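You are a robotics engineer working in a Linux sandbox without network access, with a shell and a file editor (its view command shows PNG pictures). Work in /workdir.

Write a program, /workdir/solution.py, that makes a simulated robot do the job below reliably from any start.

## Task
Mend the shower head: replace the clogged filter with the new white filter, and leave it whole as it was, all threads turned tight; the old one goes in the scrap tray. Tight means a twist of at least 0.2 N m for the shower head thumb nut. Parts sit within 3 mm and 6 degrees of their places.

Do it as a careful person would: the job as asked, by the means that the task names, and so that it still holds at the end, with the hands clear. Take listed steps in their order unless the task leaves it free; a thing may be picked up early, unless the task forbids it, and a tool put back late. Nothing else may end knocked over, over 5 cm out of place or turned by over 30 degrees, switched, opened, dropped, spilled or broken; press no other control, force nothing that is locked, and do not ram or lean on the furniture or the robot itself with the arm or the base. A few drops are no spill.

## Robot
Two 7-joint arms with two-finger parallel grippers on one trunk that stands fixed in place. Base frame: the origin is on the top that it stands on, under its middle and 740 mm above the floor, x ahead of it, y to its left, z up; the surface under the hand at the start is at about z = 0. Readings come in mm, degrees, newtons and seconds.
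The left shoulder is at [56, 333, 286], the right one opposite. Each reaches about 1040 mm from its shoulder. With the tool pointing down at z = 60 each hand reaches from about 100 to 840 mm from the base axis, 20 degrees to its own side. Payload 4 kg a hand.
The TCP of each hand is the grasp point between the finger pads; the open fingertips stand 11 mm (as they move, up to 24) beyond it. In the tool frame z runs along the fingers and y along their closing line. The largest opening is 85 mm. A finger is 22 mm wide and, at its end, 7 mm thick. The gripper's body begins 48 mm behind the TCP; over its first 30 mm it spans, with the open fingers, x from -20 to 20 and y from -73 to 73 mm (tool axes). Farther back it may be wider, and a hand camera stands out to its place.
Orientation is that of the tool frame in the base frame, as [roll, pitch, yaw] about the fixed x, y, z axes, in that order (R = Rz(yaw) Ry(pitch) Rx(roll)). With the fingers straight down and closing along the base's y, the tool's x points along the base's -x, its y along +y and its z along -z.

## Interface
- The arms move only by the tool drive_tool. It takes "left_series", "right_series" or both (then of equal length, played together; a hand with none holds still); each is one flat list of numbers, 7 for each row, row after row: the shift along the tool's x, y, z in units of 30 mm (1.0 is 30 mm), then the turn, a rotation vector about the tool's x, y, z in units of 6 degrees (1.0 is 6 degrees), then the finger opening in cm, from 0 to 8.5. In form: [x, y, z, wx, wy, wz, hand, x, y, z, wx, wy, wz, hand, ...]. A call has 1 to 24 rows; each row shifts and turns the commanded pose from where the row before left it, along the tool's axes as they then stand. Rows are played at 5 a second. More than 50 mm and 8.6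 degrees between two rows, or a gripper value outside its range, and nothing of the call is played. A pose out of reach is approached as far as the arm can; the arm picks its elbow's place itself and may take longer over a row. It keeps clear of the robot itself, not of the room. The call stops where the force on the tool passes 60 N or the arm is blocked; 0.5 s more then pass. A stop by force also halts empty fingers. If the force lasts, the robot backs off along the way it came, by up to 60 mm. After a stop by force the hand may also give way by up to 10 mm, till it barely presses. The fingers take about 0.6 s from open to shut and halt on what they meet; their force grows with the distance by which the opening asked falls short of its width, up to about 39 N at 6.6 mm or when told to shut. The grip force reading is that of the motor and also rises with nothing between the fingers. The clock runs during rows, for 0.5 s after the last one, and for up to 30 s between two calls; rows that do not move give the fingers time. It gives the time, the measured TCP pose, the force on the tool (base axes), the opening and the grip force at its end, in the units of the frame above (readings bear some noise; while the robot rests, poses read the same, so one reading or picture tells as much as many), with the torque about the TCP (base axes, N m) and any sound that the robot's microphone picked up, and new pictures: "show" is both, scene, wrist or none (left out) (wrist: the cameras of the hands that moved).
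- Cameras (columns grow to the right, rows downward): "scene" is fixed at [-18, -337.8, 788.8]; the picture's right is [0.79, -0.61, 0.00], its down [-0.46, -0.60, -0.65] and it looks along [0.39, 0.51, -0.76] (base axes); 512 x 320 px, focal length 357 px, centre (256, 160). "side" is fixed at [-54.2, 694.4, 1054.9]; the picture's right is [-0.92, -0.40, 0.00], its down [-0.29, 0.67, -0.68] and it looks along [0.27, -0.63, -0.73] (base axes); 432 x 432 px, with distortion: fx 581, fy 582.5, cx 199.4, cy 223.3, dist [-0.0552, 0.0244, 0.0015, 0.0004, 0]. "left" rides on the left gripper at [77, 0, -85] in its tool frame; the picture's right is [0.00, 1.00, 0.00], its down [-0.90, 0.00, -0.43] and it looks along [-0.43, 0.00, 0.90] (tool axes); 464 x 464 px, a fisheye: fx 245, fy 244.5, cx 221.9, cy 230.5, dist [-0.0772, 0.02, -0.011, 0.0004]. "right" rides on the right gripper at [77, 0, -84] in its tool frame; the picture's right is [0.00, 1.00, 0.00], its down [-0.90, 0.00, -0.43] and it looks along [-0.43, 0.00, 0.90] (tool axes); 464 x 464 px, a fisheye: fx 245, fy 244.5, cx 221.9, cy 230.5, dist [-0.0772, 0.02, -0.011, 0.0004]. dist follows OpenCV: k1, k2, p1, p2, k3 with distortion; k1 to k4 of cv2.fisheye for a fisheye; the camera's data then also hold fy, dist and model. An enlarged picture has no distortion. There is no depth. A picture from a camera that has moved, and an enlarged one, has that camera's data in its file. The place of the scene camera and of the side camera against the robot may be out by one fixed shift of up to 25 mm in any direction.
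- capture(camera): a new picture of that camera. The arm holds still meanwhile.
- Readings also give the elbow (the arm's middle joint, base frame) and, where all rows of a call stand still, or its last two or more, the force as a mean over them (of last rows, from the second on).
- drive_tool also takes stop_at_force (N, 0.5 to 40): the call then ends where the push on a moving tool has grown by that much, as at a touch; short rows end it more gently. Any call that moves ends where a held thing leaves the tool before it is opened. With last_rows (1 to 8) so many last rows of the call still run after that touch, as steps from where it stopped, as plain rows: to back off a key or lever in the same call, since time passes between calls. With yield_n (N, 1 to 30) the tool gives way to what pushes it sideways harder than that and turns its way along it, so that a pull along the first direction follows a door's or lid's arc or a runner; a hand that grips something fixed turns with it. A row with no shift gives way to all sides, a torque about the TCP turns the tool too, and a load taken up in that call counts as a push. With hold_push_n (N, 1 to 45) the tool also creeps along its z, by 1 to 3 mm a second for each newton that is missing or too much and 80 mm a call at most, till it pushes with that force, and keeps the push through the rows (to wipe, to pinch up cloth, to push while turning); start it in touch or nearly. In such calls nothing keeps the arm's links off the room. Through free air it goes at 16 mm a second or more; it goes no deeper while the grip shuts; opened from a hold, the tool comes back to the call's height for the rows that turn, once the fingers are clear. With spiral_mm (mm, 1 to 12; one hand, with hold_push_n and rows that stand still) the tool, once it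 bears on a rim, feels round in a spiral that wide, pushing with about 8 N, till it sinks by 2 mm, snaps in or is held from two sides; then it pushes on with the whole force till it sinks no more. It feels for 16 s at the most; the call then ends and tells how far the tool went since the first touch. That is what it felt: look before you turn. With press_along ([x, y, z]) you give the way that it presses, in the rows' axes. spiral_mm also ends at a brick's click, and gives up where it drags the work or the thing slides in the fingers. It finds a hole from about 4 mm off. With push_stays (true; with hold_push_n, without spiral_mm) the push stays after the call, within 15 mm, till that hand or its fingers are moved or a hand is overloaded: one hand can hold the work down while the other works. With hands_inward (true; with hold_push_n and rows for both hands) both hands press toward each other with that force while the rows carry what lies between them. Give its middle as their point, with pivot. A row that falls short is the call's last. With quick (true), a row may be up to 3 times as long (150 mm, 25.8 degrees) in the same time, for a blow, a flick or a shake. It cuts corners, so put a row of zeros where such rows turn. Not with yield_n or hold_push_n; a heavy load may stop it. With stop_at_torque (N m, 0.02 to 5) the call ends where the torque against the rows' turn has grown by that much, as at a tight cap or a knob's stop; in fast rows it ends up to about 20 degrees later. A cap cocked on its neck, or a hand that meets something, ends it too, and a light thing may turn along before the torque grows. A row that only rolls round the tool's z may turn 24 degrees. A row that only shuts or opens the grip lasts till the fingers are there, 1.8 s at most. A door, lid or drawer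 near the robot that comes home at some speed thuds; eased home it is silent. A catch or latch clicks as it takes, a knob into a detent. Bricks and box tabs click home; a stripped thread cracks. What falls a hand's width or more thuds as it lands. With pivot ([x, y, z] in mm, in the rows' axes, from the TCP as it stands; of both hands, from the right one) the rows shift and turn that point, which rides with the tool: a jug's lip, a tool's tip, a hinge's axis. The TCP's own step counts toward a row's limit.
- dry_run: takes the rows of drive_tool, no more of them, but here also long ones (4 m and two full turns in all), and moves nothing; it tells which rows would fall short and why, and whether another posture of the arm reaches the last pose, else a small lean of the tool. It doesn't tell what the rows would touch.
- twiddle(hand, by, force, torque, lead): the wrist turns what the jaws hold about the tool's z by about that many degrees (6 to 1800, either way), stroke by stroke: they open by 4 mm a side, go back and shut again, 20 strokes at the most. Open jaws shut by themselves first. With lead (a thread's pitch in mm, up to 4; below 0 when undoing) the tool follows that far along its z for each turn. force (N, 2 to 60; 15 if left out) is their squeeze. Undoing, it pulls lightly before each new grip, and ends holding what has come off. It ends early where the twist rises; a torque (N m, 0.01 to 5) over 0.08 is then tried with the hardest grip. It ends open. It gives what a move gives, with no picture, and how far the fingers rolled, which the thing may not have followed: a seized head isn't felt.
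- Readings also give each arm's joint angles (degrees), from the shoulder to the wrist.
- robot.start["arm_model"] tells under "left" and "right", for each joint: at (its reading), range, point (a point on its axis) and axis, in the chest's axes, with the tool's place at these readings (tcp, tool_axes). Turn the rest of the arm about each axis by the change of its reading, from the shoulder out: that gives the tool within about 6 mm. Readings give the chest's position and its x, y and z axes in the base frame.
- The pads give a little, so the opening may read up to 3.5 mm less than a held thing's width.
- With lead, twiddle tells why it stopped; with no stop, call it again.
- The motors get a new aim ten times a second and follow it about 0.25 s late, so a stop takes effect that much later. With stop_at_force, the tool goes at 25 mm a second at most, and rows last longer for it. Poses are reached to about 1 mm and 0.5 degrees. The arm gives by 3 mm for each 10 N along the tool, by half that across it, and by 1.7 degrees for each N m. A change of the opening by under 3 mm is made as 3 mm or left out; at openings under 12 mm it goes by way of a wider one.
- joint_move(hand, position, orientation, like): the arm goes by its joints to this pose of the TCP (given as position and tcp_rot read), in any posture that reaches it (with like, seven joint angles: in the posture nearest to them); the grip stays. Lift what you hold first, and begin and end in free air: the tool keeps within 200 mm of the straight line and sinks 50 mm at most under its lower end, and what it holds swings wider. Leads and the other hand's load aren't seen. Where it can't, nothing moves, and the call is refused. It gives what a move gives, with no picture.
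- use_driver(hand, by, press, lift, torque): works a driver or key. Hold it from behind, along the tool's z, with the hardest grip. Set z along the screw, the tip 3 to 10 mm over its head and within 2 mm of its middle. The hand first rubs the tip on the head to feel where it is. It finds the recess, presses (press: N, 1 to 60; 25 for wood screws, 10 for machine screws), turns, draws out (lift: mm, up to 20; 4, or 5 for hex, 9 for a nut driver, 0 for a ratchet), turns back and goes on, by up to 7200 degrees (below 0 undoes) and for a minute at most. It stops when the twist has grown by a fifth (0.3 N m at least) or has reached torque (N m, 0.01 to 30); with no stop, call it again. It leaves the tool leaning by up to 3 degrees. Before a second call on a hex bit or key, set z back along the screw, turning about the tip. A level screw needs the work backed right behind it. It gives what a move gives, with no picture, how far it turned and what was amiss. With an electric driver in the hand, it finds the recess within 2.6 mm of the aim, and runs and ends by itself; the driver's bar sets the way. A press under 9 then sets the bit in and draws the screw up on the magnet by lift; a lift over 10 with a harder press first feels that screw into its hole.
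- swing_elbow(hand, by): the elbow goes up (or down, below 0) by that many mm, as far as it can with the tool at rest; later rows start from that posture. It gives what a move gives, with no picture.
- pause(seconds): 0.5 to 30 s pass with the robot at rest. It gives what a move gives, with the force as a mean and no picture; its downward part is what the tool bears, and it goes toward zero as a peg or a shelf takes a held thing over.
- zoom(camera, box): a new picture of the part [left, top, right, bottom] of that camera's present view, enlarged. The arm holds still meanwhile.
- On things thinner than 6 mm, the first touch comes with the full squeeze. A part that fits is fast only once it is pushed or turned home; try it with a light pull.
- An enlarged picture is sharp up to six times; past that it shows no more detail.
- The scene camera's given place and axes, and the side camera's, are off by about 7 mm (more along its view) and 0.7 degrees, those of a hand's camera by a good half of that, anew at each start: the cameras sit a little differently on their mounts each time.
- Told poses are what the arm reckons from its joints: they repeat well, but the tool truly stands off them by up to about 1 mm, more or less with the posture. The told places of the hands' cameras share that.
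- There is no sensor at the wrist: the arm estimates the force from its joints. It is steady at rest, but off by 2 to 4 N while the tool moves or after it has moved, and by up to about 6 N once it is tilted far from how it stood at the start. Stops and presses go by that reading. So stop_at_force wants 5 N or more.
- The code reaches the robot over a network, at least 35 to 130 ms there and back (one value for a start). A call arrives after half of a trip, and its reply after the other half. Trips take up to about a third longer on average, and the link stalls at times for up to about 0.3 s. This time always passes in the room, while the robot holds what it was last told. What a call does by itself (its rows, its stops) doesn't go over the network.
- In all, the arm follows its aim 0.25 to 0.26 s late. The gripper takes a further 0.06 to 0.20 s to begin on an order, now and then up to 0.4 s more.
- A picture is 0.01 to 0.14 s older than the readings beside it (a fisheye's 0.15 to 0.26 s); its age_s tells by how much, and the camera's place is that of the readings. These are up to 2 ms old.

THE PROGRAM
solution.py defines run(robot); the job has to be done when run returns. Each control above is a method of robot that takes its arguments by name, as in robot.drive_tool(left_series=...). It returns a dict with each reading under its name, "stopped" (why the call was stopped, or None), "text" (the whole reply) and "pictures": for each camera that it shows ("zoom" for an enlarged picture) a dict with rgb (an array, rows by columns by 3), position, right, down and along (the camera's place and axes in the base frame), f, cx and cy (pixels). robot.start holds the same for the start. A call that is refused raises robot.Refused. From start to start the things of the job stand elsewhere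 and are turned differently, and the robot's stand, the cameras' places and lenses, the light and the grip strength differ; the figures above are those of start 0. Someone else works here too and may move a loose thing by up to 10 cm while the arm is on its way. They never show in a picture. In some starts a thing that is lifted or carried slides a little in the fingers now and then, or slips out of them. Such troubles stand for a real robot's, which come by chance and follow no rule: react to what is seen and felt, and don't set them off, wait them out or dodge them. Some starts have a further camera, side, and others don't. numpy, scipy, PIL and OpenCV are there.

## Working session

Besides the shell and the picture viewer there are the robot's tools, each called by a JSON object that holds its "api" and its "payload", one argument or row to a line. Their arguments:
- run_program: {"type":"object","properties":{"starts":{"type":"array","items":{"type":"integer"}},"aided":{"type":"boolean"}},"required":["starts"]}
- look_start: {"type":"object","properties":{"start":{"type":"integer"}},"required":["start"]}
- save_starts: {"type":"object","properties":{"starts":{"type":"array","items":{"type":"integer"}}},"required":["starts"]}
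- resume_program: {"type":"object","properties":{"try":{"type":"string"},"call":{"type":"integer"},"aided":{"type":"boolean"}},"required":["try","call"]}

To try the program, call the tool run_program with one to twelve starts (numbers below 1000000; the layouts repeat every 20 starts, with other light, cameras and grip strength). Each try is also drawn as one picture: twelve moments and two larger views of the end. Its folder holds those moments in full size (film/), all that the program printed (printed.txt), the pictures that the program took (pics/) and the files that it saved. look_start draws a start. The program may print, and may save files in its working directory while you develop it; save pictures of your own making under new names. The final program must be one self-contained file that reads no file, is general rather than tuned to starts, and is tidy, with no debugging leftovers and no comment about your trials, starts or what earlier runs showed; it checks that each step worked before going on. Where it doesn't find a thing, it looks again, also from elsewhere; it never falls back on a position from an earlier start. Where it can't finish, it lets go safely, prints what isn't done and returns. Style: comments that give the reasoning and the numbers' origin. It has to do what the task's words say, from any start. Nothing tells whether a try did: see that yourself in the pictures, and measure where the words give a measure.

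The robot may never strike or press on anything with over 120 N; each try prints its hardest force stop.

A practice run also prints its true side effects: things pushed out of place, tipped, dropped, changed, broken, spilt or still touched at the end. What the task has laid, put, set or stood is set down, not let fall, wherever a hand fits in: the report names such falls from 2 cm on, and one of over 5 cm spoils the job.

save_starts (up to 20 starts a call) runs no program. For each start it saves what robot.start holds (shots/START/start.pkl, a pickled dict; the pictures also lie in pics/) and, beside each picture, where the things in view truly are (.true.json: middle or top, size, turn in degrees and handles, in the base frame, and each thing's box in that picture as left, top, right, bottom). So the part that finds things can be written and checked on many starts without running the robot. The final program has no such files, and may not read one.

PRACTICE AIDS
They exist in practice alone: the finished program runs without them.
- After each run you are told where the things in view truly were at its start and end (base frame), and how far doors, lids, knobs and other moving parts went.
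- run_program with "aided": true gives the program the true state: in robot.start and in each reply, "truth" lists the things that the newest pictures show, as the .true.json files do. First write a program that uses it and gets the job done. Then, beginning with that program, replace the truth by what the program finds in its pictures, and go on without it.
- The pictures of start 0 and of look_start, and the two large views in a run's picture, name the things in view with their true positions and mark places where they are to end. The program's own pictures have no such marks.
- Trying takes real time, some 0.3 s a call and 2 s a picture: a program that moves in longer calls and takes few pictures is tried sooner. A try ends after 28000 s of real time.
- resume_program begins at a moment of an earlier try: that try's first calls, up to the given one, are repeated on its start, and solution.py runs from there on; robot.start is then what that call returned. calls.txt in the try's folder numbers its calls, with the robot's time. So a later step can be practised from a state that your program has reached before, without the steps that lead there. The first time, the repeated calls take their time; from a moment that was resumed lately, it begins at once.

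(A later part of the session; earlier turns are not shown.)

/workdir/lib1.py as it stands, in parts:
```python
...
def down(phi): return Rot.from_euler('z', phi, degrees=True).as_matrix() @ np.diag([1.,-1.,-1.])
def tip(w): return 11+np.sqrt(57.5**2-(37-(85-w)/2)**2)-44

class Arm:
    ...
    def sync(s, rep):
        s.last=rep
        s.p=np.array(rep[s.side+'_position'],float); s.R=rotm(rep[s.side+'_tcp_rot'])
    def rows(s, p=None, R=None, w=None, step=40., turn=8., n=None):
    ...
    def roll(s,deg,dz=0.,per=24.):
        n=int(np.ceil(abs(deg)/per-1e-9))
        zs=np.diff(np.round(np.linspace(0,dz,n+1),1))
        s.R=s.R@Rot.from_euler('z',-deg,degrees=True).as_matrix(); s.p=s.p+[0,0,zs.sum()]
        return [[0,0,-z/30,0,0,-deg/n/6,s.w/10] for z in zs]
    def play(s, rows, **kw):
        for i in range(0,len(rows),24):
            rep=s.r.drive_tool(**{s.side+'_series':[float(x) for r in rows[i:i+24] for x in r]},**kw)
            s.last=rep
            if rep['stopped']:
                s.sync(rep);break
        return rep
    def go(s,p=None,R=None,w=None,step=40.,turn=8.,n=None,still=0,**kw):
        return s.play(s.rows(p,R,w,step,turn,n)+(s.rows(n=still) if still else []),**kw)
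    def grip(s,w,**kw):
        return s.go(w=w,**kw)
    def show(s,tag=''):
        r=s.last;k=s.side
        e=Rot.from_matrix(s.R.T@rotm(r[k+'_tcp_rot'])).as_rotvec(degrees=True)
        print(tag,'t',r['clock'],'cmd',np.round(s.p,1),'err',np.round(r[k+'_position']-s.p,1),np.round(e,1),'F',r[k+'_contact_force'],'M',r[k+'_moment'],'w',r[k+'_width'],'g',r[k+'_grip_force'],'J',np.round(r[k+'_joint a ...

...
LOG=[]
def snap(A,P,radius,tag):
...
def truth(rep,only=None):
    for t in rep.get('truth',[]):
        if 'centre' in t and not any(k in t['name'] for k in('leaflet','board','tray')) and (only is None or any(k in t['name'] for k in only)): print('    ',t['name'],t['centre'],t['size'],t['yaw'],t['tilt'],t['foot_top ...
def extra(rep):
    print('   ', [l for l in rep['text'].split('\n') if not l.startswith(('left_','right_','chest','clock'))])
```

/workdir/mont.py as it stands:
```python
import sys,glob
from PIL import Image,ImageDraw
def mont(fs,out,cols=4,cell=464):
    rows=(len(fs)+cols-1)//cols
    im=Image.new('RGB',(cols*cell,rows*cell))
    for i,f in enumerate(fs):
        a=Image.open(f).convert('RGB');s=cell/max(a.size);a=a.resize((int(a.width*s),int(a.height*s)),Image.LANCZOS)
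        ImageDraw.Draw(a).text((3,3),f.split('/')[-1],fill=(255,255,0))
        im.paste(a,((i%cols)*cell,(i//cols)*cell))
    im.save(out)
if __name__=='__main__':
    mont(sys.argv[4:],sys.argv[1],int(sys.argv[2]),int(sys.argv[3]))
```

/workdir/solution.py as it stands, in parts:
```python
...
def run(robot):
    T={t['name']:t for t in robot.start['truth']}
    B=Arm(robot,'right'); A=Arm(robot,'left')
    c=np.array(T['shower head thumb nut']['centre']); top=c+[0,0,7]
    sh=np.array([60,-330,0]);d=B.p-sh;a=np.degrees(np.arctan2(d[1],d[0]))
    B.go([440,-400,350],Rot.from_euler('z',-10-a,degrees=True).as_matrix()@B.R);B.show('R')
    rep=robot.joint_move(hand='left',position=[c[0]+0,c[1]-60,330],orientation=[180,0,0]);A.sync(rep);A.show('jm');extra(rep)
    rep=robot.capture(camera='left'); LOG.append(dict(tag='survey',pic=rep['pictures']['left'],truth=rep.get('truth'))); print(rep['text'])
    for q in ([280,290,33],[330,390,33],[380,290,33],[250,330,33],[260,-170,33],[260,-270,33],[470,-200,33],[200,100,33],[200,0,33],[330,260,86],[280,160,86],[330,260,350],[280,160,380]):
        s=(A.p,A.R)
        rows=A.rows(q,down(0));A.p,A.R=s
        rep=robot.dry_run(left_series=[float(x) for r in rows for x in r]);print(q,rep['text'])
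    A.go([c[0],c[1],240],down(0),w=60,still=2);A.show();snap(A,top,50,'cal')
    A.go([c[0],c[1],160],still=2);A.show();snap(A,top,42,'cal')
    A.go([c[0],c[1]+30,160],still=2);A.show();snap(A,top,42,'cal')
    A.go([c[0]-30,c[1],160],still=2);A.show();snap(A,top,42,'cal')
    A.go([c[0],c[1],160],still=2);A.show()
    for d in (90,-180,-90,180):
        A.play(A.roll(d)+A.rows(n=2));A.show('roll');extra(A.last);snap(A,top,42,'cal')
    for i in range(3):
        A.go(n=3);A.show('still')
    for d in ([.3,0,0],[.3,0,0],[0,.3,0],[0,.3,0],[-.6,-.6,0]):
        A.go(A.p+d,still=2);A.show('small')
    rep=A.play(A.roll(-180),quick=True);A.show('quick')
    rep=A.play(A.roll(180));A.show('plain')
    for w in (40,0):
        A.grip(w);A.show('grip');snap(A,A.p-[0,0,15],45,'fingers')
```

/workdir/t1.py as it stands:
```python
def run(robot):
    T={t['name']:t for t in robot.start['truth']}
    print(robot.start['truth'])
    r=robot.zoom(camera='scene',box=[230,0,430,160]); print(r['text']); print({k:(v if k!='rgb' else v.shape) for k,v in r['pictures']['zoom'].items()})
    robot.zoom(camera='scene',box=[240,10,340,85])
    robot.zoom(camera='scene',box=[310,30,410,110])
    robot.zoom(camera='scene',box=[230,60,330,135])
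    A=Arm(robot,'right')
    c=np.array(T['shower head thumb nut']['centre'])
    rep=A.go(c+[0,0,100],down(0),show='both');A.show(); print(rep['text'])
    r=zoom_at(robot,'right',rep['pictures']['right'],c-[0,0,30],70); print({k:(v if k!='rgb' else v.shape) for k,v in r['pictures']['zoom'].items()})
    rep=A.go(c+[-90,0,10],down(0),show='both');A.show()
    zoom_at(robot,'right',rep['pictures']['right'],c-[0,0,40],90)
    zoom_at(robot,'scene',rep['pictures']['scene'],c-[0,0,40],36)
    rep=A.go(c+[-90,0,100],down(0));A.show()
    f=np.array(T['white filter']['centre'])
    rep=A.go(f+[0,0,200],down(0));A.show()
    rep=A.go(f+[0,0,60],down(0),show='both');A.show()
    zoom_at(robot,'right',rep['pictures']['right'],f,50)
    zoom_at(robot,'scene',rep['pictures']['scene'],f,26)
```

```bash
cd /workdir; ls -l --time-style=full-iso runs/*/printed.txt; cat runs/005_start19/printed.txt
```

```text
-rw-r--r-- 1 agent agent  3085 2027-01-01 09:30:29.271303390 +0000 runs/002_start4/printed.txt
-rw-r--r-- 1 agent agent  4568 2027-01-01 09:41:09.631330399 +0000 runs/003_start4/printed.txt
-rw-r--r-- 1 agent agent 11340 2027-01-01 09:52:07.875358163 +0000 runs/004_start4/printed.txt
-rw-r--r-- 1 agent agent  4669 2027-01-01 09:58:09.923373433 +0000 runs/005_start18/printed.txt
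-rw-r--r-- 1 agent agent  5096 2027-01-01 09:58:17.319373745 +0000 runs/005_start19/printed.txt
-rw-r--r-- 1 agent agent  4653 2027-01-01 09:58:11.843373514 +0000 runs/005_start5/printed.txt
R t 3.3 cmd [ 438.6 -394.8  349.3] err [0. 0. 0.] [0. 0. 0.] F [1.1, 0.4, -0.4] M [-0.23, 0.11, 0.08] w 85.3 g 0.1 J [ 11  10  26  88  -5  83 137] stopped in row 12 (right hand): the arm was blocked; the commanded pose is now the measured one
jm t 9.9 cmd [330.3 200.  330.3] err [0. 0. 0.] [0. 0. 0.] F [-0.2, -0.5, 0.5] M [0.1, -0.05, -0.05] w 85.3 g 0.1 J [ 23  -1  -2 103   0  78 -25] 
    ['the right forearm leant on something, up to 9 N', 'stops so far: 1']
taken
[280, 290, 33] every row is in reach
[330, 390, 33] every row is in reach
[380, 290, 33] every row is in reach
[250, 330, 33] left hand would fall short: row 8, 9 (row 8: joint 4 at its end (1 is at the shoulder); short by 34.0 mm and 0.0 degrees; no clear posture reaches the last pose from here; it does with the tool turned by [-11.0, 11.0, 0.0] degrees about the base axes)
[260, -170, 33] every row is in reach
[260, -270, 33] every row is in reach
[470, -200, 33] every row is in reach
[200, 100, 33] every row is in reach
[200, 0, 33] every row is in reach
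[330, 260, 86] every row is in reach
[280, 160, 86] every row is in reach
[330, 260, 350] every row is in reach
[280, 160, 380] every row is in reach
 t 13.0 cmd [330. 260. 240.] err [-0.3  0.1 -0.3] [ 0.3 -0.1 -0.3] F [-0.6, -0.2, 1.5] M [0.0, -0.15, 0.11] w 60.5 g 0.0 J [ 18   1   3 119   0  60 -15] 
 t 14.5 cmd [330. 260. 160.] err [-0.9  0.8 -0.9] [ 0.1 -0.  -0.3] F [-0.8, -0.9, 2.1] M [0.1, -0.15, 0.01] w 60.5 g 0.1 J [ 17   9   3 129   0  42 -14] 
 t 15.8 cmd [330. 290. 160.] err [-1.2  0.  -0.2] [ 0.1 -0.  -0.3] F [-0.7, -2.7, 0.6] M [0.28, -0.19, 0.02] w 60.5 g 0.0 J [ 12   8   5 130  -1  42  -8] 
 t 17.3 cmd [300. 260. 160.] err [-0.6  0.8 -0.9] [ 0.1 -0.  -0.3] F [1.0, 0.3, 1.9] M [0.04, 0.21, -0.02] w 60.5 g 0.1 J [ 18   6   2 133   0  41 -16] 
 t 18.6 cmd [330. 260. 160.] err [ 0.1  0.3 -0.5] [ 0.1 -0.  -0.3] F [-2.0, -0.4, 1.7] M [-0.16, -0.39, 0.08] w 60.5 g 0.1 J [ 16   9   2 128   0  42 -14] 
roll t 20.9 cmd [330. 260. 160.] err [-0.8  0.  -0.3] [-0.1  0.1 -0.4] F [-1.6, -0.2, 1.3] M [0.01, -0.22, -0.13] w 60.5 g 0.1 J [ 72  16  70 130 -21  46 -78] 
    ["left joints allow a turn about the tool's z of: [280.0, -160.0]", 'the right forearm leant on something, up to 8 N', 'stops so far: 1']
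roll t 24.4 cmd [330. 260. 160.] err [-0.5  0.6 -0.1] [ 0.1 -0.  -0.2] F [0.8, -0.6, 0.7] M [-0.06, 0.09, 0.07] w 60.5 g 0.0 J [-37  19 -62 127  24  46  48] 
    ["left joints allow a turn about the tool's z of: [190.0, -250.0]", 'the right forearm leant on something, up to 9 N', 'stops so far: 1']
roll t 26.7 cmd [330. 260. 160.] err [-0.5  0.4 -0.7] [ 0.2 -0.2 -0.2] F [-1.2, -0.8, 2.0] M [0.12, -0.26, -0.05] w 60.5 g 0.0 J [-44  50 -97 127  53  72 100] 
    ["left joints allow a turn about the tool's z of: [100.0, -340.0]", 'the right forearm leant on something, up to 9 N', 'stops so far: 1']
roll t 30.1 cmd [330. 260. 160.] err [-0.5  0.6 -0.4] [-0.1 -0.1 -0.3] F [-0.6, -1.4, 0.7] M [0.13, -0.11, 0.07] w 60.5 g 0.1 J [ 20   9   6 129  -2  42 -12] 
    ["left joints allow a turn about the tool's z of: [280.0, -170.0]", 'the right forearm leant on something, up to 7 N', 'stops so far: 1']
still t 31.5 cmd [330. 260. 160.] err [-0.5  0.6 -0.5] [-0.1 -0.1 -0.2] F [-0.5, -1.3, 0.8] M [0.12, -0.08, 0.06] w 60.5 g 0.0 J [ 20   9   6 129  -2  42 -12] 
still t 32.7 cmd [330. 260. 160.] err [-0.5  0.6 -0.4] [-0.1 -0.1 -0.2] F [-0.6, -1.2, 0.7] M [0.11, -0.1, 0.08] w 60.5 g 0.1 J [ 20   9   6 129  -2  42 -12] 
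still t 33.9 cmd [330. 260. 160.] err [-0.5  0.6 -0.5] [-0.1 -0.1 -0.2] F [-0.8, -1.2, 0.6] M [0.12, -0.12, 0.09] w 60.5 g 0.2 J [ 20   9   6 129  -2  42 -12] 
small t 35.1 cmd [330.3 260.  160. ] err [-0.8  0.6 -0.4] [-0.1 -0.1 -0.2] F [-0.7, -1.3, 0.9] M [0.12, -0.12, 0.06] w 60.5 g 0.0 J [ 20   9   6 129  -2  42 -12] 
small t 36.3 cmd [330.6 260.  160. ] err [-1.1  0.6 -0.4] [-0.1 -0.1 -0.2] F [-0.7, -1.1, 0.7] M [0.1, -0.11, 0.07] w 60.5 g 0.1 J [ 20   9   6 129  -2  42 -12] 
small t 37.5 cmd [330.6 260.3 160. ] err [-1.1  0.3 -0.5] [-0.1 -0.1 -0.2] F [-0.7, -1.2, 0.7] M [0.09, -0.12, 0.07] w 60.5 g 0.0 J [ 20   9   6 129  -2  42 -12] 
small t 38.7 cmd [330.6 260.6 160. ] err [-0.5  0.7 -0.5] [-0.1 -0.1 -0.2] F [-1.1, -1.6, 0.3] M [0.15, -0.11, 0.06] w 60.5 g 0.1 J [ 20   9   6 129  -2  42 -12] 
small t 39.9 cmd [330. 260. 160.] err [-0.5  0.3 -0.5] [-0.1 -0.1 -0.2] F [-1.0, -1.1, 0.4] M [0.09, -0.08, 0.06] w 60.5 g 0.1 J [ 20   9   6 129  -2  42 -12] 
quick t 42.8 cmd [330. 260. 160.] err [-0.5 -0.1 -0.5] [-0.1 -0.1 -0.1] F [-0.2, -0.1, 0.8] M [-0.01, 0.06, 0.06] w 60.5 g 0.1 J [-45  40 -89 127  47  62 109] 
plain t 45.8 cmd [330. 260. 160.] err [-0.6 -0.4 -0.2] [-0.1 -0.2 -0.4] F [-1.3, -0.9, -0.3] M [0.04, -0.13, -0.02] w 60.5 g 0.0 J [ 18   9   4 128  -1  43 -13] 
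grip t 47.0 cmd [330. 260. 160.] err [-0.4 -0.2 -0.2] [-0.1 -0.1 -0.2] F [-1.2, -0.9, -0.3] M [0.06, -0.14, -0.01] w 40.3 g 0.0 J [ 18   9   4 128  -1  43 -13] 
grip t 48.3 cmd [330. 260. 160.] err [-0.4 -0.2 -0.3] [-0.1 -0.1 -0.2] F [-1.4, -0.8, -0.3] M [0.04, -0.14, -0.02] w 0.0 g 32.4 J [ 18   9   4 128  -1  43 -13] 
```

View /workdir/runs/005_start19/film.png

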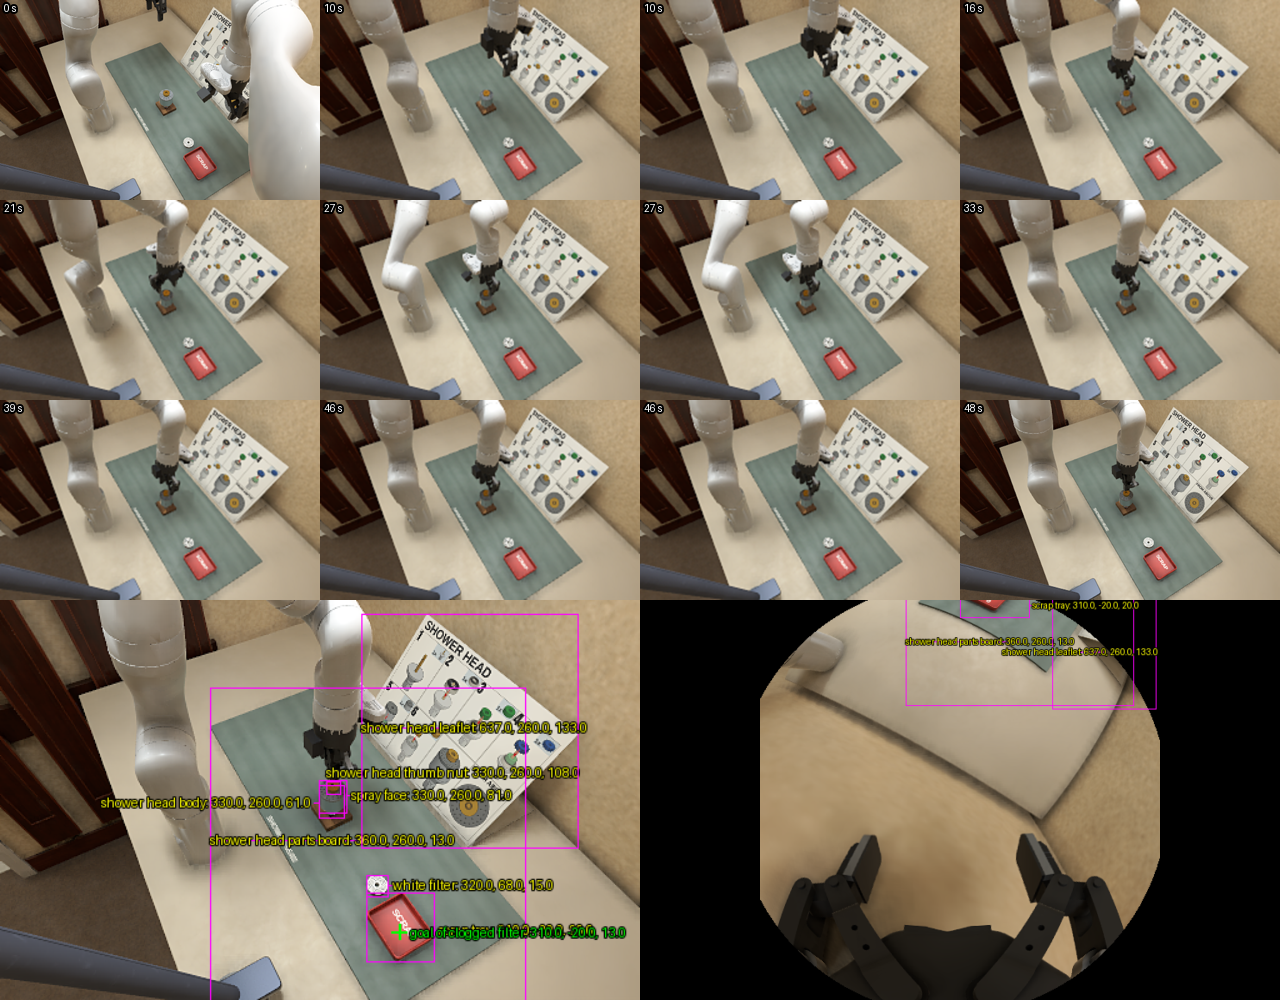

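```bash
cd /workdir; python3 -c "
import pickle,numpy as np
for s in range(20):
    d=pickle.load(open(f'shots/{s}/start.pkl','rb'))
    print(s,d['pictures']['scene']['position'],d['pictures']['side']['position'],'R',np.round(d['right_joint angles']),np.round(d['right_elbow']),'L',np.round(d['left_joint angles']),np.round(d['left_elbow']))
"; head -3 runs/005_start5/printed.txt runs/005_start18/printed.txt; ls runs/005_start19
```

```text
0 [ -18.  -337.8  788.8] [ -54.2  694.4 1054.9] R [ 20.  23. -18.  76.   7.  82. 142.] [ 212. -280.  675.] L [-53.  31. -88.  89.  32.  90. 145.] [180. 508. 648.]
1 [106.8 689.4 759.6] [ 29.8  52.4 942.6] R [ 50.  24.   2.  70.  -1.  86. 131.] [ 172. -203.  671.] L [  28.   21.   60.   90.  -19.   79. -146.] [204. 263. 676.]
2 [-77.1 -11.9 781.2] [ 40.  515.6 778.5] R [ 40.  12.   1.  80.  -0.  88. 140.] [ 132. -276.  697.] L [-39.  29. -86.  97.  30.  82. 129.] [208. 465. 656.]
3 [   4.9 -287.7  798.3] [ 46.9 526.6 798.7] R [ 36.  16.  -8.  83.   2.  81. 136.] [ 155. -267.  691.] L [  43.   16.   68.   84.  -15.   89. -156.] [155. 255. 689.]
4 [ -50.  -249.2  822.4] [118.3 558.7 823.5] R [ 12.  35. -28.  66.  16.  83. 142.] [ 294. -286.  632.] L [  36.   28.   64.   90.  -25.   78. -150.] [227. 219. 656.]
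5 [-124.8  707.4  404.7] [387.1 652.5 684.7] R [ 40.  18.  -5.  84.   2.  78. 134.] [ 165. -249.  685.] L [114. -29.  69.  97.  27.  93. 135.] [148. 508. 657.]
6 [103.8 723.7 598.5] [128.9 236.9 946. ] R [ 46.  22.  -1.  84.   0.  74. 134.] [ 172. -224.  677.] L [118. -34.  86.  99.  34.  85. 143.] [178. 528. 638.]
7 [ -28.7  718.7 1125.6] [-105.2 -393.1  630.7] R [ 44.  21.  -2.  86.   1.  73. 134.] [ 171. -230.  679.] L [  30.   19.   65.   82.  -17.   90. -147.] [187. 266. 682.]
8 [115.  665.8 702.9] [138.5  44.7 951.4] R [ 43.  19.  -2.  84.   1.  76. 135.] [ 165. -241.  684.] L [  16.   16.   34.   89.   -9.   78. -162.] [177. 303. 689.]
9 [ -63.3 -378.7  792.3] [377.9 623.5 792.6] R [ 35.  16.  -9.  88.   3.  76. 136.] [ 159. -267.  690.] L [  29.   25.   52.   88.  -20.   77. -155.] [223. 250. 666.]
10 [-170.  -304.2  583.1] [ 53.9 753.3 638.4] R [ 49.  19.   4.  71.  -2.  90. 136.] [ 156. -229.  683.] L [  28.   23.   67.   88.  -21.   83. -140.] [212. 261. 672.]
11 [363.8 705.6 604.5] [ 91.8 158.3 947. ] R [ 22.  12. -19.  88.   4.  81. 138.] [ 138. -304.  698.] L [-42.  27. -72.  89.  26.  82. 149.] [192. 463. 663.]
12 [156.5 648.8 699.1] [222.6 127.7 975. ] R [ 45.  18.   0.  73.   0.  88. 135.] [ 158. -240.  685.] L [-45.  29. -76.  91.  28.  82. 147.] [192. 478. 657.]
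13 [ 564.9 -351.6  762.6] [ 13.7  54.8 921.3] R [ 33.  15. -11.  86.   3.  79. 136.] [ 155. -275.  692.] L [   7.   14.   23.   84.   -6.   83. -164.] [164. 323. 693.]
14 [355.8 625.4 748.3] [ 93.9 158.  986.5] R [ 39.  12.  -0.  79.   0.  89. 140.] [ 130. -280.  698.] L [-38.  18. -73.  91.  18.  84. 143.] [155. 416. 687.]
15 [149.8 627.6 779. ] [ 610.2 -318.8  829.1] R [ 24.  12. -18.  84.   4.  85. 138.] [ 137. -302.  699.] L [  29.   26.   56.   80.  -21.   86. -153.] [229. 248. 663.]
16 [188.4 755.7 601.9] [ 615.9 -398.6  698.5] R [ 42.  19.  -3.  87.   1.  74. 135.] [ 166. -243.  684.] L [  29.   25.   52.   88.  -20.   77. -155.] [226. 248. 664.]
17 [ 36.9 659.8 645.3] [-136.8 -393.8  645.2] R [ 37.  16.  -7.  83.   2.  81. 136.] [ 156. -264.  690.] L [-38.  17. -54.  92.  14.  78. 164.] [147. 409. 690.]
18 [-106.8 -332.3  818.5] [-107.   370.9  819.6] R [ -0.  20. -38.  87.  12.  77. 142.] [ 202. -337.  682.] L [ 26.  -1.  -2.  96.   0.  85. 152.] [ 57. 338. 707.]
19 [  47.3 -167.2  818.1] [ 33.5 602.8 819.6] R [ 49.  24.  -0.  78.   0.  77. 131.] [ 178. -203.  669.] L [   0.   15.   36.   93.   -9.   75. -143.] [173. 336. 691.]
==> runs/005_start5/printed.txt <==
R t 2.6 cmd [ 440. -400.  350.] err [-0.4 -0.3 -0.3] [-0.1 -0.   0.1] F [0.1, 0.2, 0.3] M [-0.06, 0.22, -0.17] w 85.2 g 0.1 J [  3  10  17  88  -3  83 140] 
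jm t 12.4 cmd [279.8 100.5 330. ] err [0. 0. 0.] [0. 0. 0.] F [0.6, -0.6, 1.0] M [-0.05, -0.06, 0.05] w 85.2 g 0.0 J [ 63   1  18 102   0  78 -45] 
    []

==> runs/005_start18/printed.txt <==
R t 2.1 cmd [ 440. -400.  350.] err [-0.7 -0.6  0.5] [ 0.1 -0.   0. ] F [-0.8, 0.3, -0.6] M [0.04, -0.06, -0.08] w 85.2 g 0.0 J [-29  12 -23  86   4  83 149] 
jm t 13.0 cmd [279.6  50.  329.9] err [0. 0. 0.] [0. 0. 0.] F [-0.4, 1.1, -0.2] M [-0.11, 0.03, -0.14] w 85.2 g 0.0 J [ 60   6  10  95  -1  78 -50] 
    []
calls.txt
film
film.png
log.pkl
pics
printed.txt
solution.py
```

```bash
cd /workdir; python3 mont.py pics/a.png 6 330 runs/005_start19/pics/*zoom.png runs/005_start19/pics/00[1-9]_left.png runs/005_start5/pics/00[1-9]_left.png runs/005_start5/pics/*zoom.png runs/005_start18/pics/*zoom.png runs/005_start18/pics/00[1-9]_left.png; ls runs/005_start19/pics/*png
```

```text
runs/005_start19/pics/000_left.png
runs/005_start19/pics/000_right.png
runs/005_start19/pics/000_scene.png
runs/005_start19/pics/000_side.png
runs/005_start19/pics/004_left.png
runs/005_start19/pics/019_zoom.png
runs/005_start19/pics/021_zoom.png
runs/005_start19/pics/024_zoom.png
runs/005_start19/pics/026_zoom.png
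runs/005_start19/pics/030_zoom.png
runs/005_start19/pics/032_zoom.png
runs/005_start19/pics/035_zoom.png
runs/005_start19/pics/037_zoom.png
runs/005_start19/pics/052_zoom.png
runs/005_start19/pics/054_zoom.png
```

View /workdir/pics/a.png

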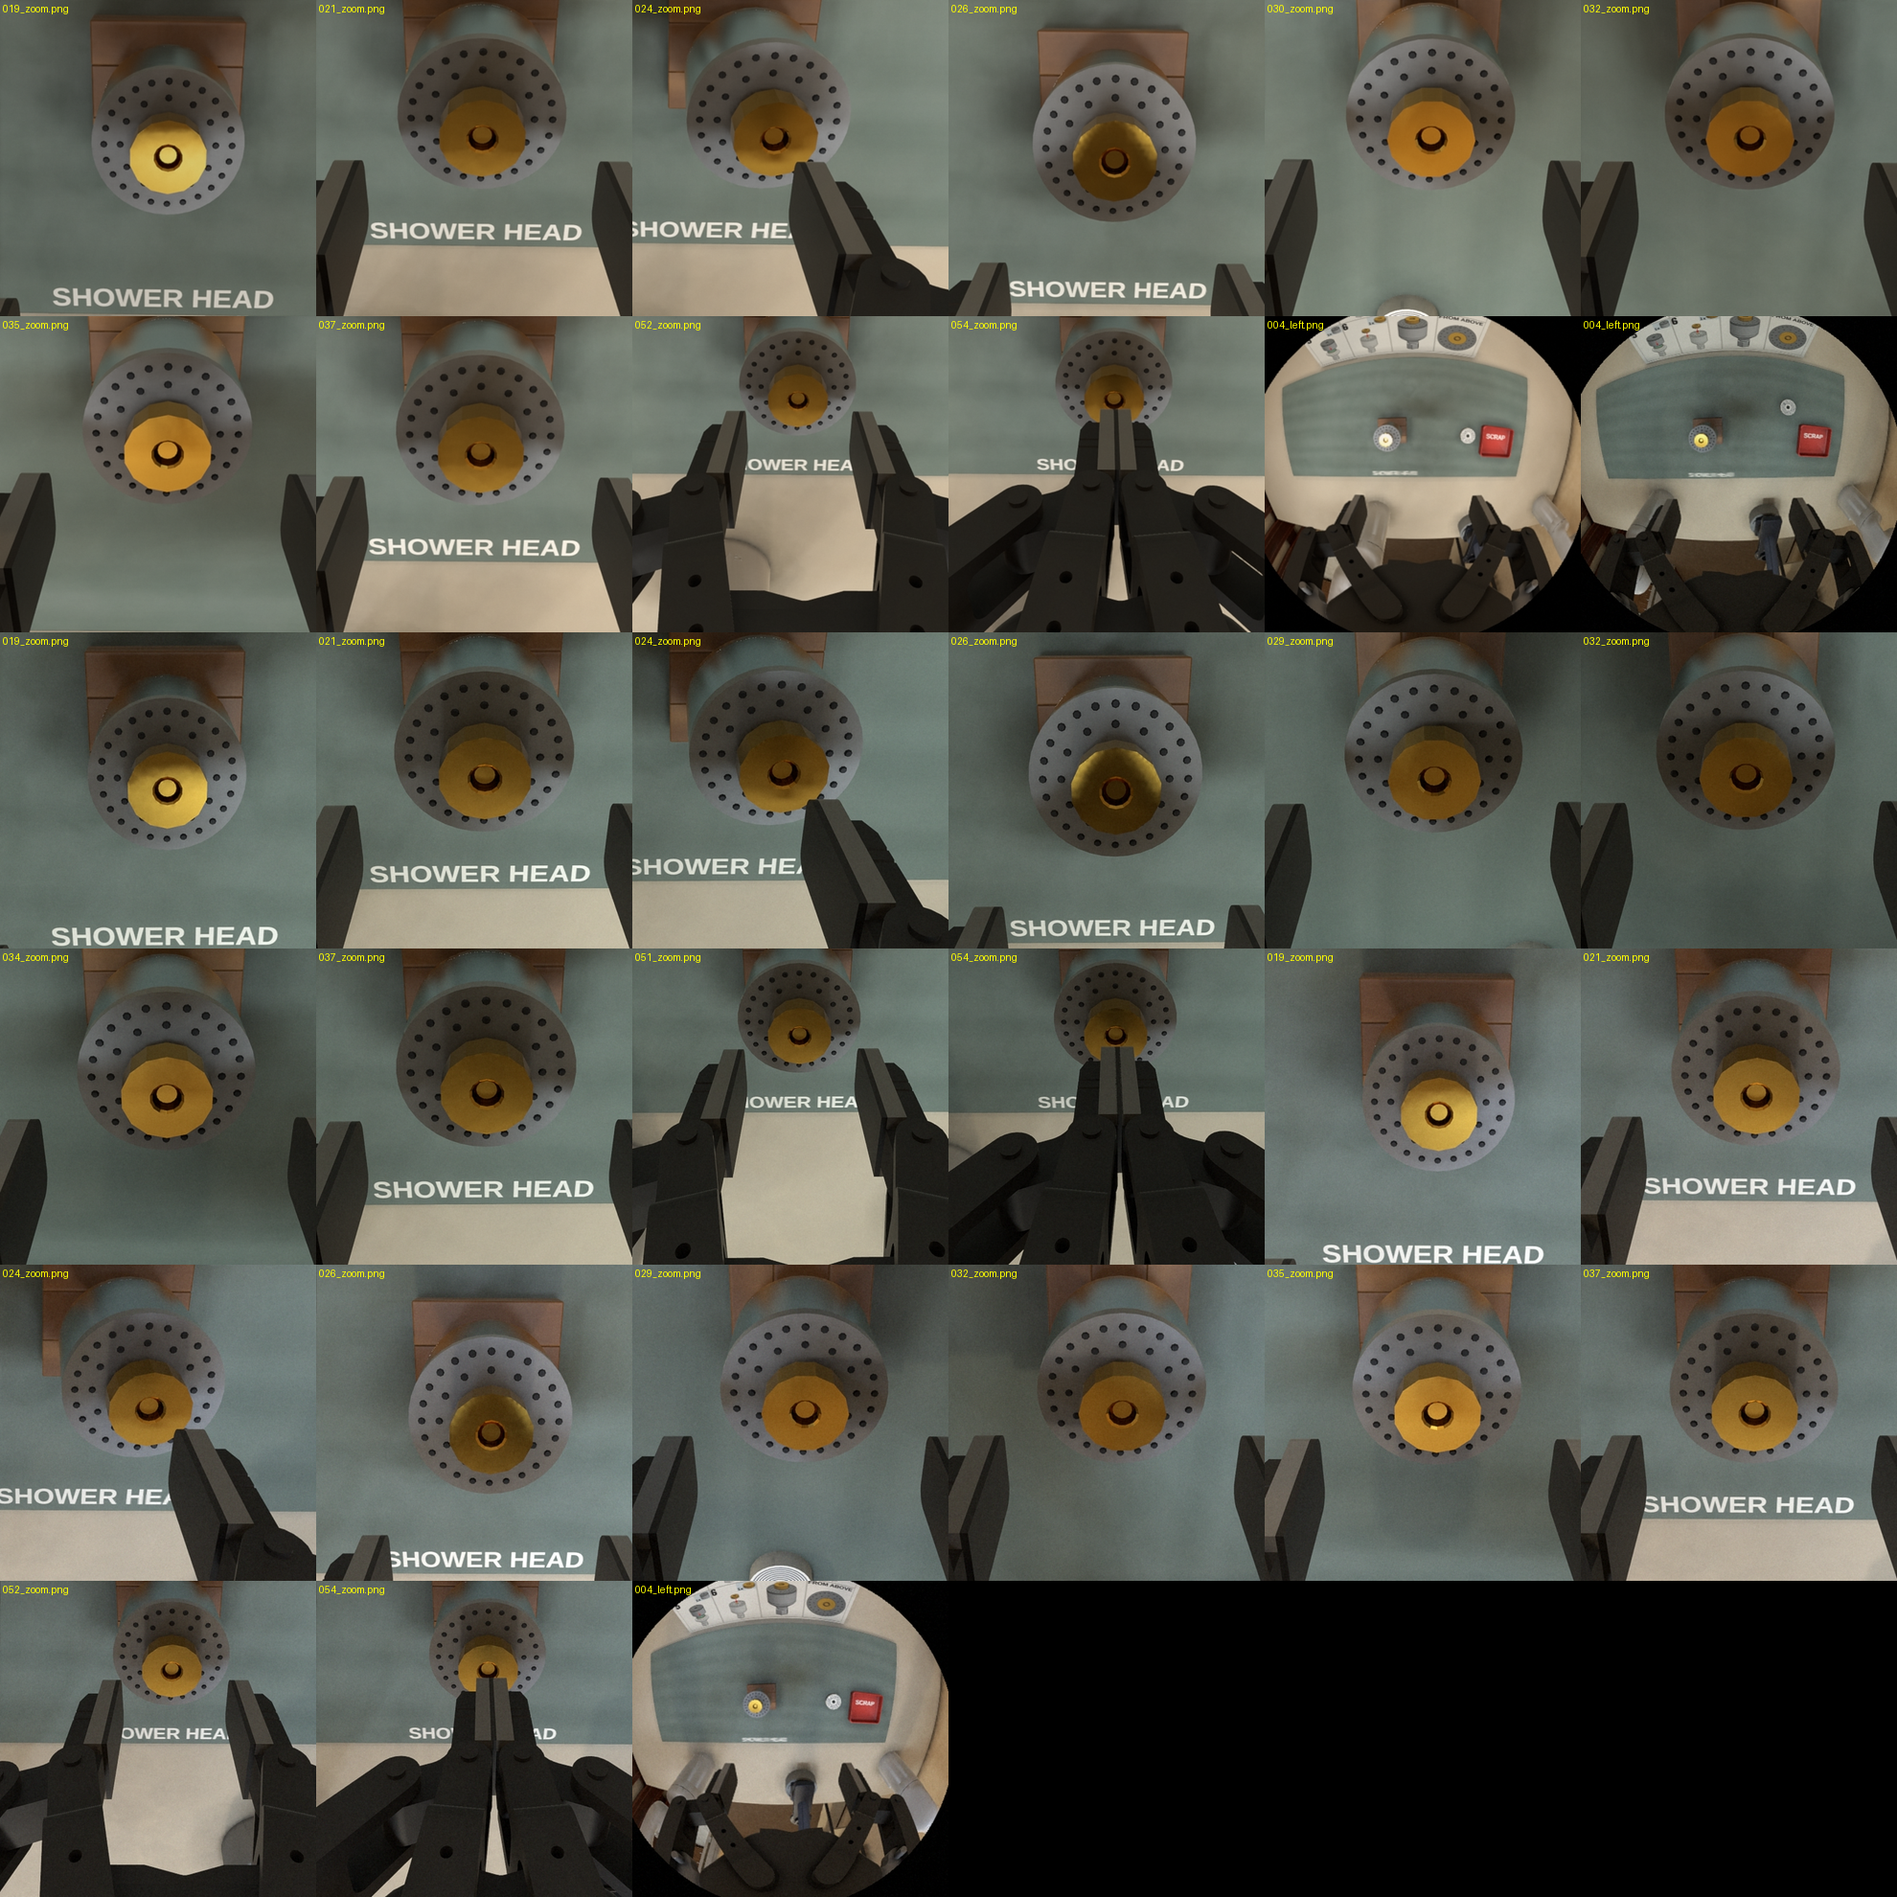

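```bash
cd /workdir; cat > t5.py <<'EOF'
def find(rep,key):
    for t in rep['truth']:
        if key in t['name'] and 'centre' in t: return t
def settle(A,p):
    A.go(p,step=25,still=1)
    e=np.array(A.last['left_position'])-p
    if np.abs(e).max()>0.5: A.go(A.p-e,still=1)
def carry(A,xy,z):
    if A.p[2]<z: A.go([A.p[0],A.p[1],z],step=25)
    A.go([xy[0],xy[1],A.p[2]],down(0),step=30)
def take(A,t,tag,lift):
    c=np.array(t['centre']);foot,top=t['foot_top_z'];d=t['size'][1]
    tz=max(foot+2,top-18)+tip(d)
    A.go([c[0],c[1],max(tz+45,150 if foot>50 else 0)],w=min(85,d+20),step=30,still=1)
    rep=snap(A,np.array([c[0],c[1],top]),d/2+20,'over '+tag)
    t=find(rep,t['name']) or t;c=np.array(t['centre'])
    settle(A,np.array([c[0],c[1],tz]));A.show('at '+tag)
    A.grip(d-8);A.show('grip')
    A.go(A.p+[0,0,lift],step=10,still=1);A.show('lift')
    rep=snap(A,A.p-[0,0,tz-top],d/2+18,'held '+tag);truth(rep)
    return tz-foot,top-foot,d
def put(A,xy,floor,g,tag):
    A.go([xy[0],xy[1],floor+g[0]+6],step=25,still=1)
    rep=snap(A,A.p-[0,0,g[0]-g[1]],g[2]/2+18,'held2 '+tag);truth(rep,[tag])
    A.go([xy[0],xy[1],floor+g[0]-0.5],step=2,stop_at_force=6);A.show('down '+tag)
    A.grip(g[2]+14);A.show('open')
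    A.go(A.p+[0,0,45],step=20,still=1)
    rep=snap(A,np.array([xy[0],xy[1],floor+g[1]]),g[2]/2+20,'put '+tag);truth(rep,[tag])
def thread(A,H,floor,g,tag,name):
    carry(A,[H[0]-10,H[1]],112+g[0]+45);A.go(n=1)
    rep=snap(A,np.array([H[0],H[1],112]),25,'stud '+tag)
    b=find(rep,'head body') ;t=find(rep,name);truth(rep)
    rep=snap(A,A.p-[0,0,g[0]-g[1]],g[2]/2+18,'held3 '+tag)
    t=find(rep,name)
    xy=np.array(A.last['left_position'][:2])+np.array(b['centre'][:2])-t['centre'][:2]
    settle(A,np.r_[xy,112+g[0]+4]);A.show('above')
    rep=snap(A,A.p-[0,0,g[0]-g[1]],g[2]/2+18,'held4 '+tag)
    A.go(np.r_[A.p[:2],max(floor-1,104)+g[0]],step=2,stop_at_force=7);A.show('enter')
    if floor<105:
        A.go(np.r_[A.p[:2],floor+g[0]-0.5],step=5,stop_at_force=7);A.show('seat')
        A.grip(g[2]+14);A.show('open')
        A.go([A.p[0],A.p[1],160],step=20,still=1)
        rep=snap(A,np.array([H[0],H[1],floor+g[1]]),45,'seated '+tag);truth(rep)
def run(robot):
    T={t['name']:t for t in robot.start['truth']}
    B=Arm(robot,'right'); A=Arm(robot,'left')
    H=np.array(T['shower head thumb nut']['centre']); top=H+[0,0,7]
    ang=lambda p:np.degrees(np.arctan2(p[1]+330,p[0]-60))
    q=np.array([450,H[1]-500,350])
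    B.go(q,Rot.from_euler('z',ang(q)-ang(B.p),degrees=True).as_matrix()@B.R);B.show('R')
    q=[H[0],H[1]-60,330]
    rep=robot.joint_move(hand='left',position=q,orientation=[180,0,0]);A.sync(rep);A.show('jm');extra(rep)
    rep=robot.capture(camera='left'); LOG.append(dict(tag='survey',pic=rep['pictures']['left'],truth=rep.get('truth')))
    A.go([H[0],H[1],160],down(0),w=40,still=1);A.show();snap(A,top,42,'cal')
    A.play(A.roll(90)+A.rows(n=1));snap(A,top,42,'cal')
    A.play(A.roll(-120)+A.rows(n=1));snap(A,top,42,'cal')
    A.play(A.roll(-120)+A.rows(n=1));snap(A,top,42,'cal')
    settle(A,np.array([H[0],H[1],127.5]));A.show('nut')
    for i in range(12):
        if i: A.play(A.rows(w=36)+A.roll(-240)+A.rows(w=20))
        else: A.grip(20)
        A.show('shut')
        rep=A.play(A.roll(240,0.8 if i<11 else 0));A.show('turn');extra(rep)
        if i in(0,5,8,9,10,11):
            rep=snap(A,A.p-[0,0,12],32,'unscrew %d'%i);truth(rep,['nut','body','face'])
    A.go(A.p+[0,0,8],step=3,still=1);rep=snap(A,A.p-[0,0,20],40,'nut off');truth(rep)
    g=(A.p[2]-8-110,14,27);print(g)
    spots={'nut':H[:2]+[140,220],'face':H[:2]+[60,130],'a':H[:2]+[140,130],'b':H[:2]+[60,220]}
    A.go(A.p+[0,0,20]);A.play(A.roll(-90))
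    carry(A,spots['nut'],160);put(A,spots['nut'],9,g,'nut')
    names=[]
    for k in ('face','a','b','old'):
        carry(A,H,170);A.go(n=1)
        rep=snap(A,np.array([H[0],H[1],95]),45,'stack');truth(rep)
        on=[t for t in rep['truth'] if 'centre' in t and np.hypot(*(np.array(t['centre'])-H)[:2])<8 and 'body' not in t['name']]
        t=max(on,key=lambda t:t['foot_top_z'][1]);names.append((t['name'],t['foot_top_z'][0]))
        g=take(A,t,t['name'],120-t['foot_top_z'][0])
        if k!='old':
            carry(A,spots[k],0);put(A,spots[k],9,g,t['name'])
        else:
            xy=T['scrap tray']['centre'][:2];carry(A,xy,0);put(A,xy,13,g,t['name'])
    A.go([H[0],H[1]-60,330],w=60,step=45);rep=robot.capture(camera='left'); LOG.append(dict(tag='survey2',pic=rep['pictures']['left'],truth=rep.get('truth')));truth(rep)
    S=rep
    order=[('white filter',names[3][1]),names[2],names[1],names[0],('thumb nut',110)]
    for name,floor in order:
        t=find(S,name)
        carry(A,t['centre'],160)
        g=take(A,t,name,30)
        thread(A,H,floor,g,name,name)
    for i in range(12):
        if i==0:
            A.play(A.roll(90));A.show('backturn')
        else: A.play(A.rows(w=36)+A.roll(240)+A.rows(w=20))
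        A.show('shut')
        rep=A.play(A.roll(-240,-0.8,per=24 if i<9 else 8),stop_at_torque=0.4 if i<9 else 0.25);A.show('turn');extra(rep)
        st=rep['stopped']
        rep=snap(A,A.p-[0,0,12],32,'screw %d'%i);truth(rep,['nut','body','face'])
        if st: break
    for i in range(4):
        rep=A.play(A.roll(-3)+A.rows(n=2));A.show('more');extra(rep)
    A.grip(40);A.go(A.p+[0,0,50],still=1);rep=snap(A,top,42,'end');truth(rep)
EOF
cat lib1.py t5.py > solution.py
```

```text
(no output)
```

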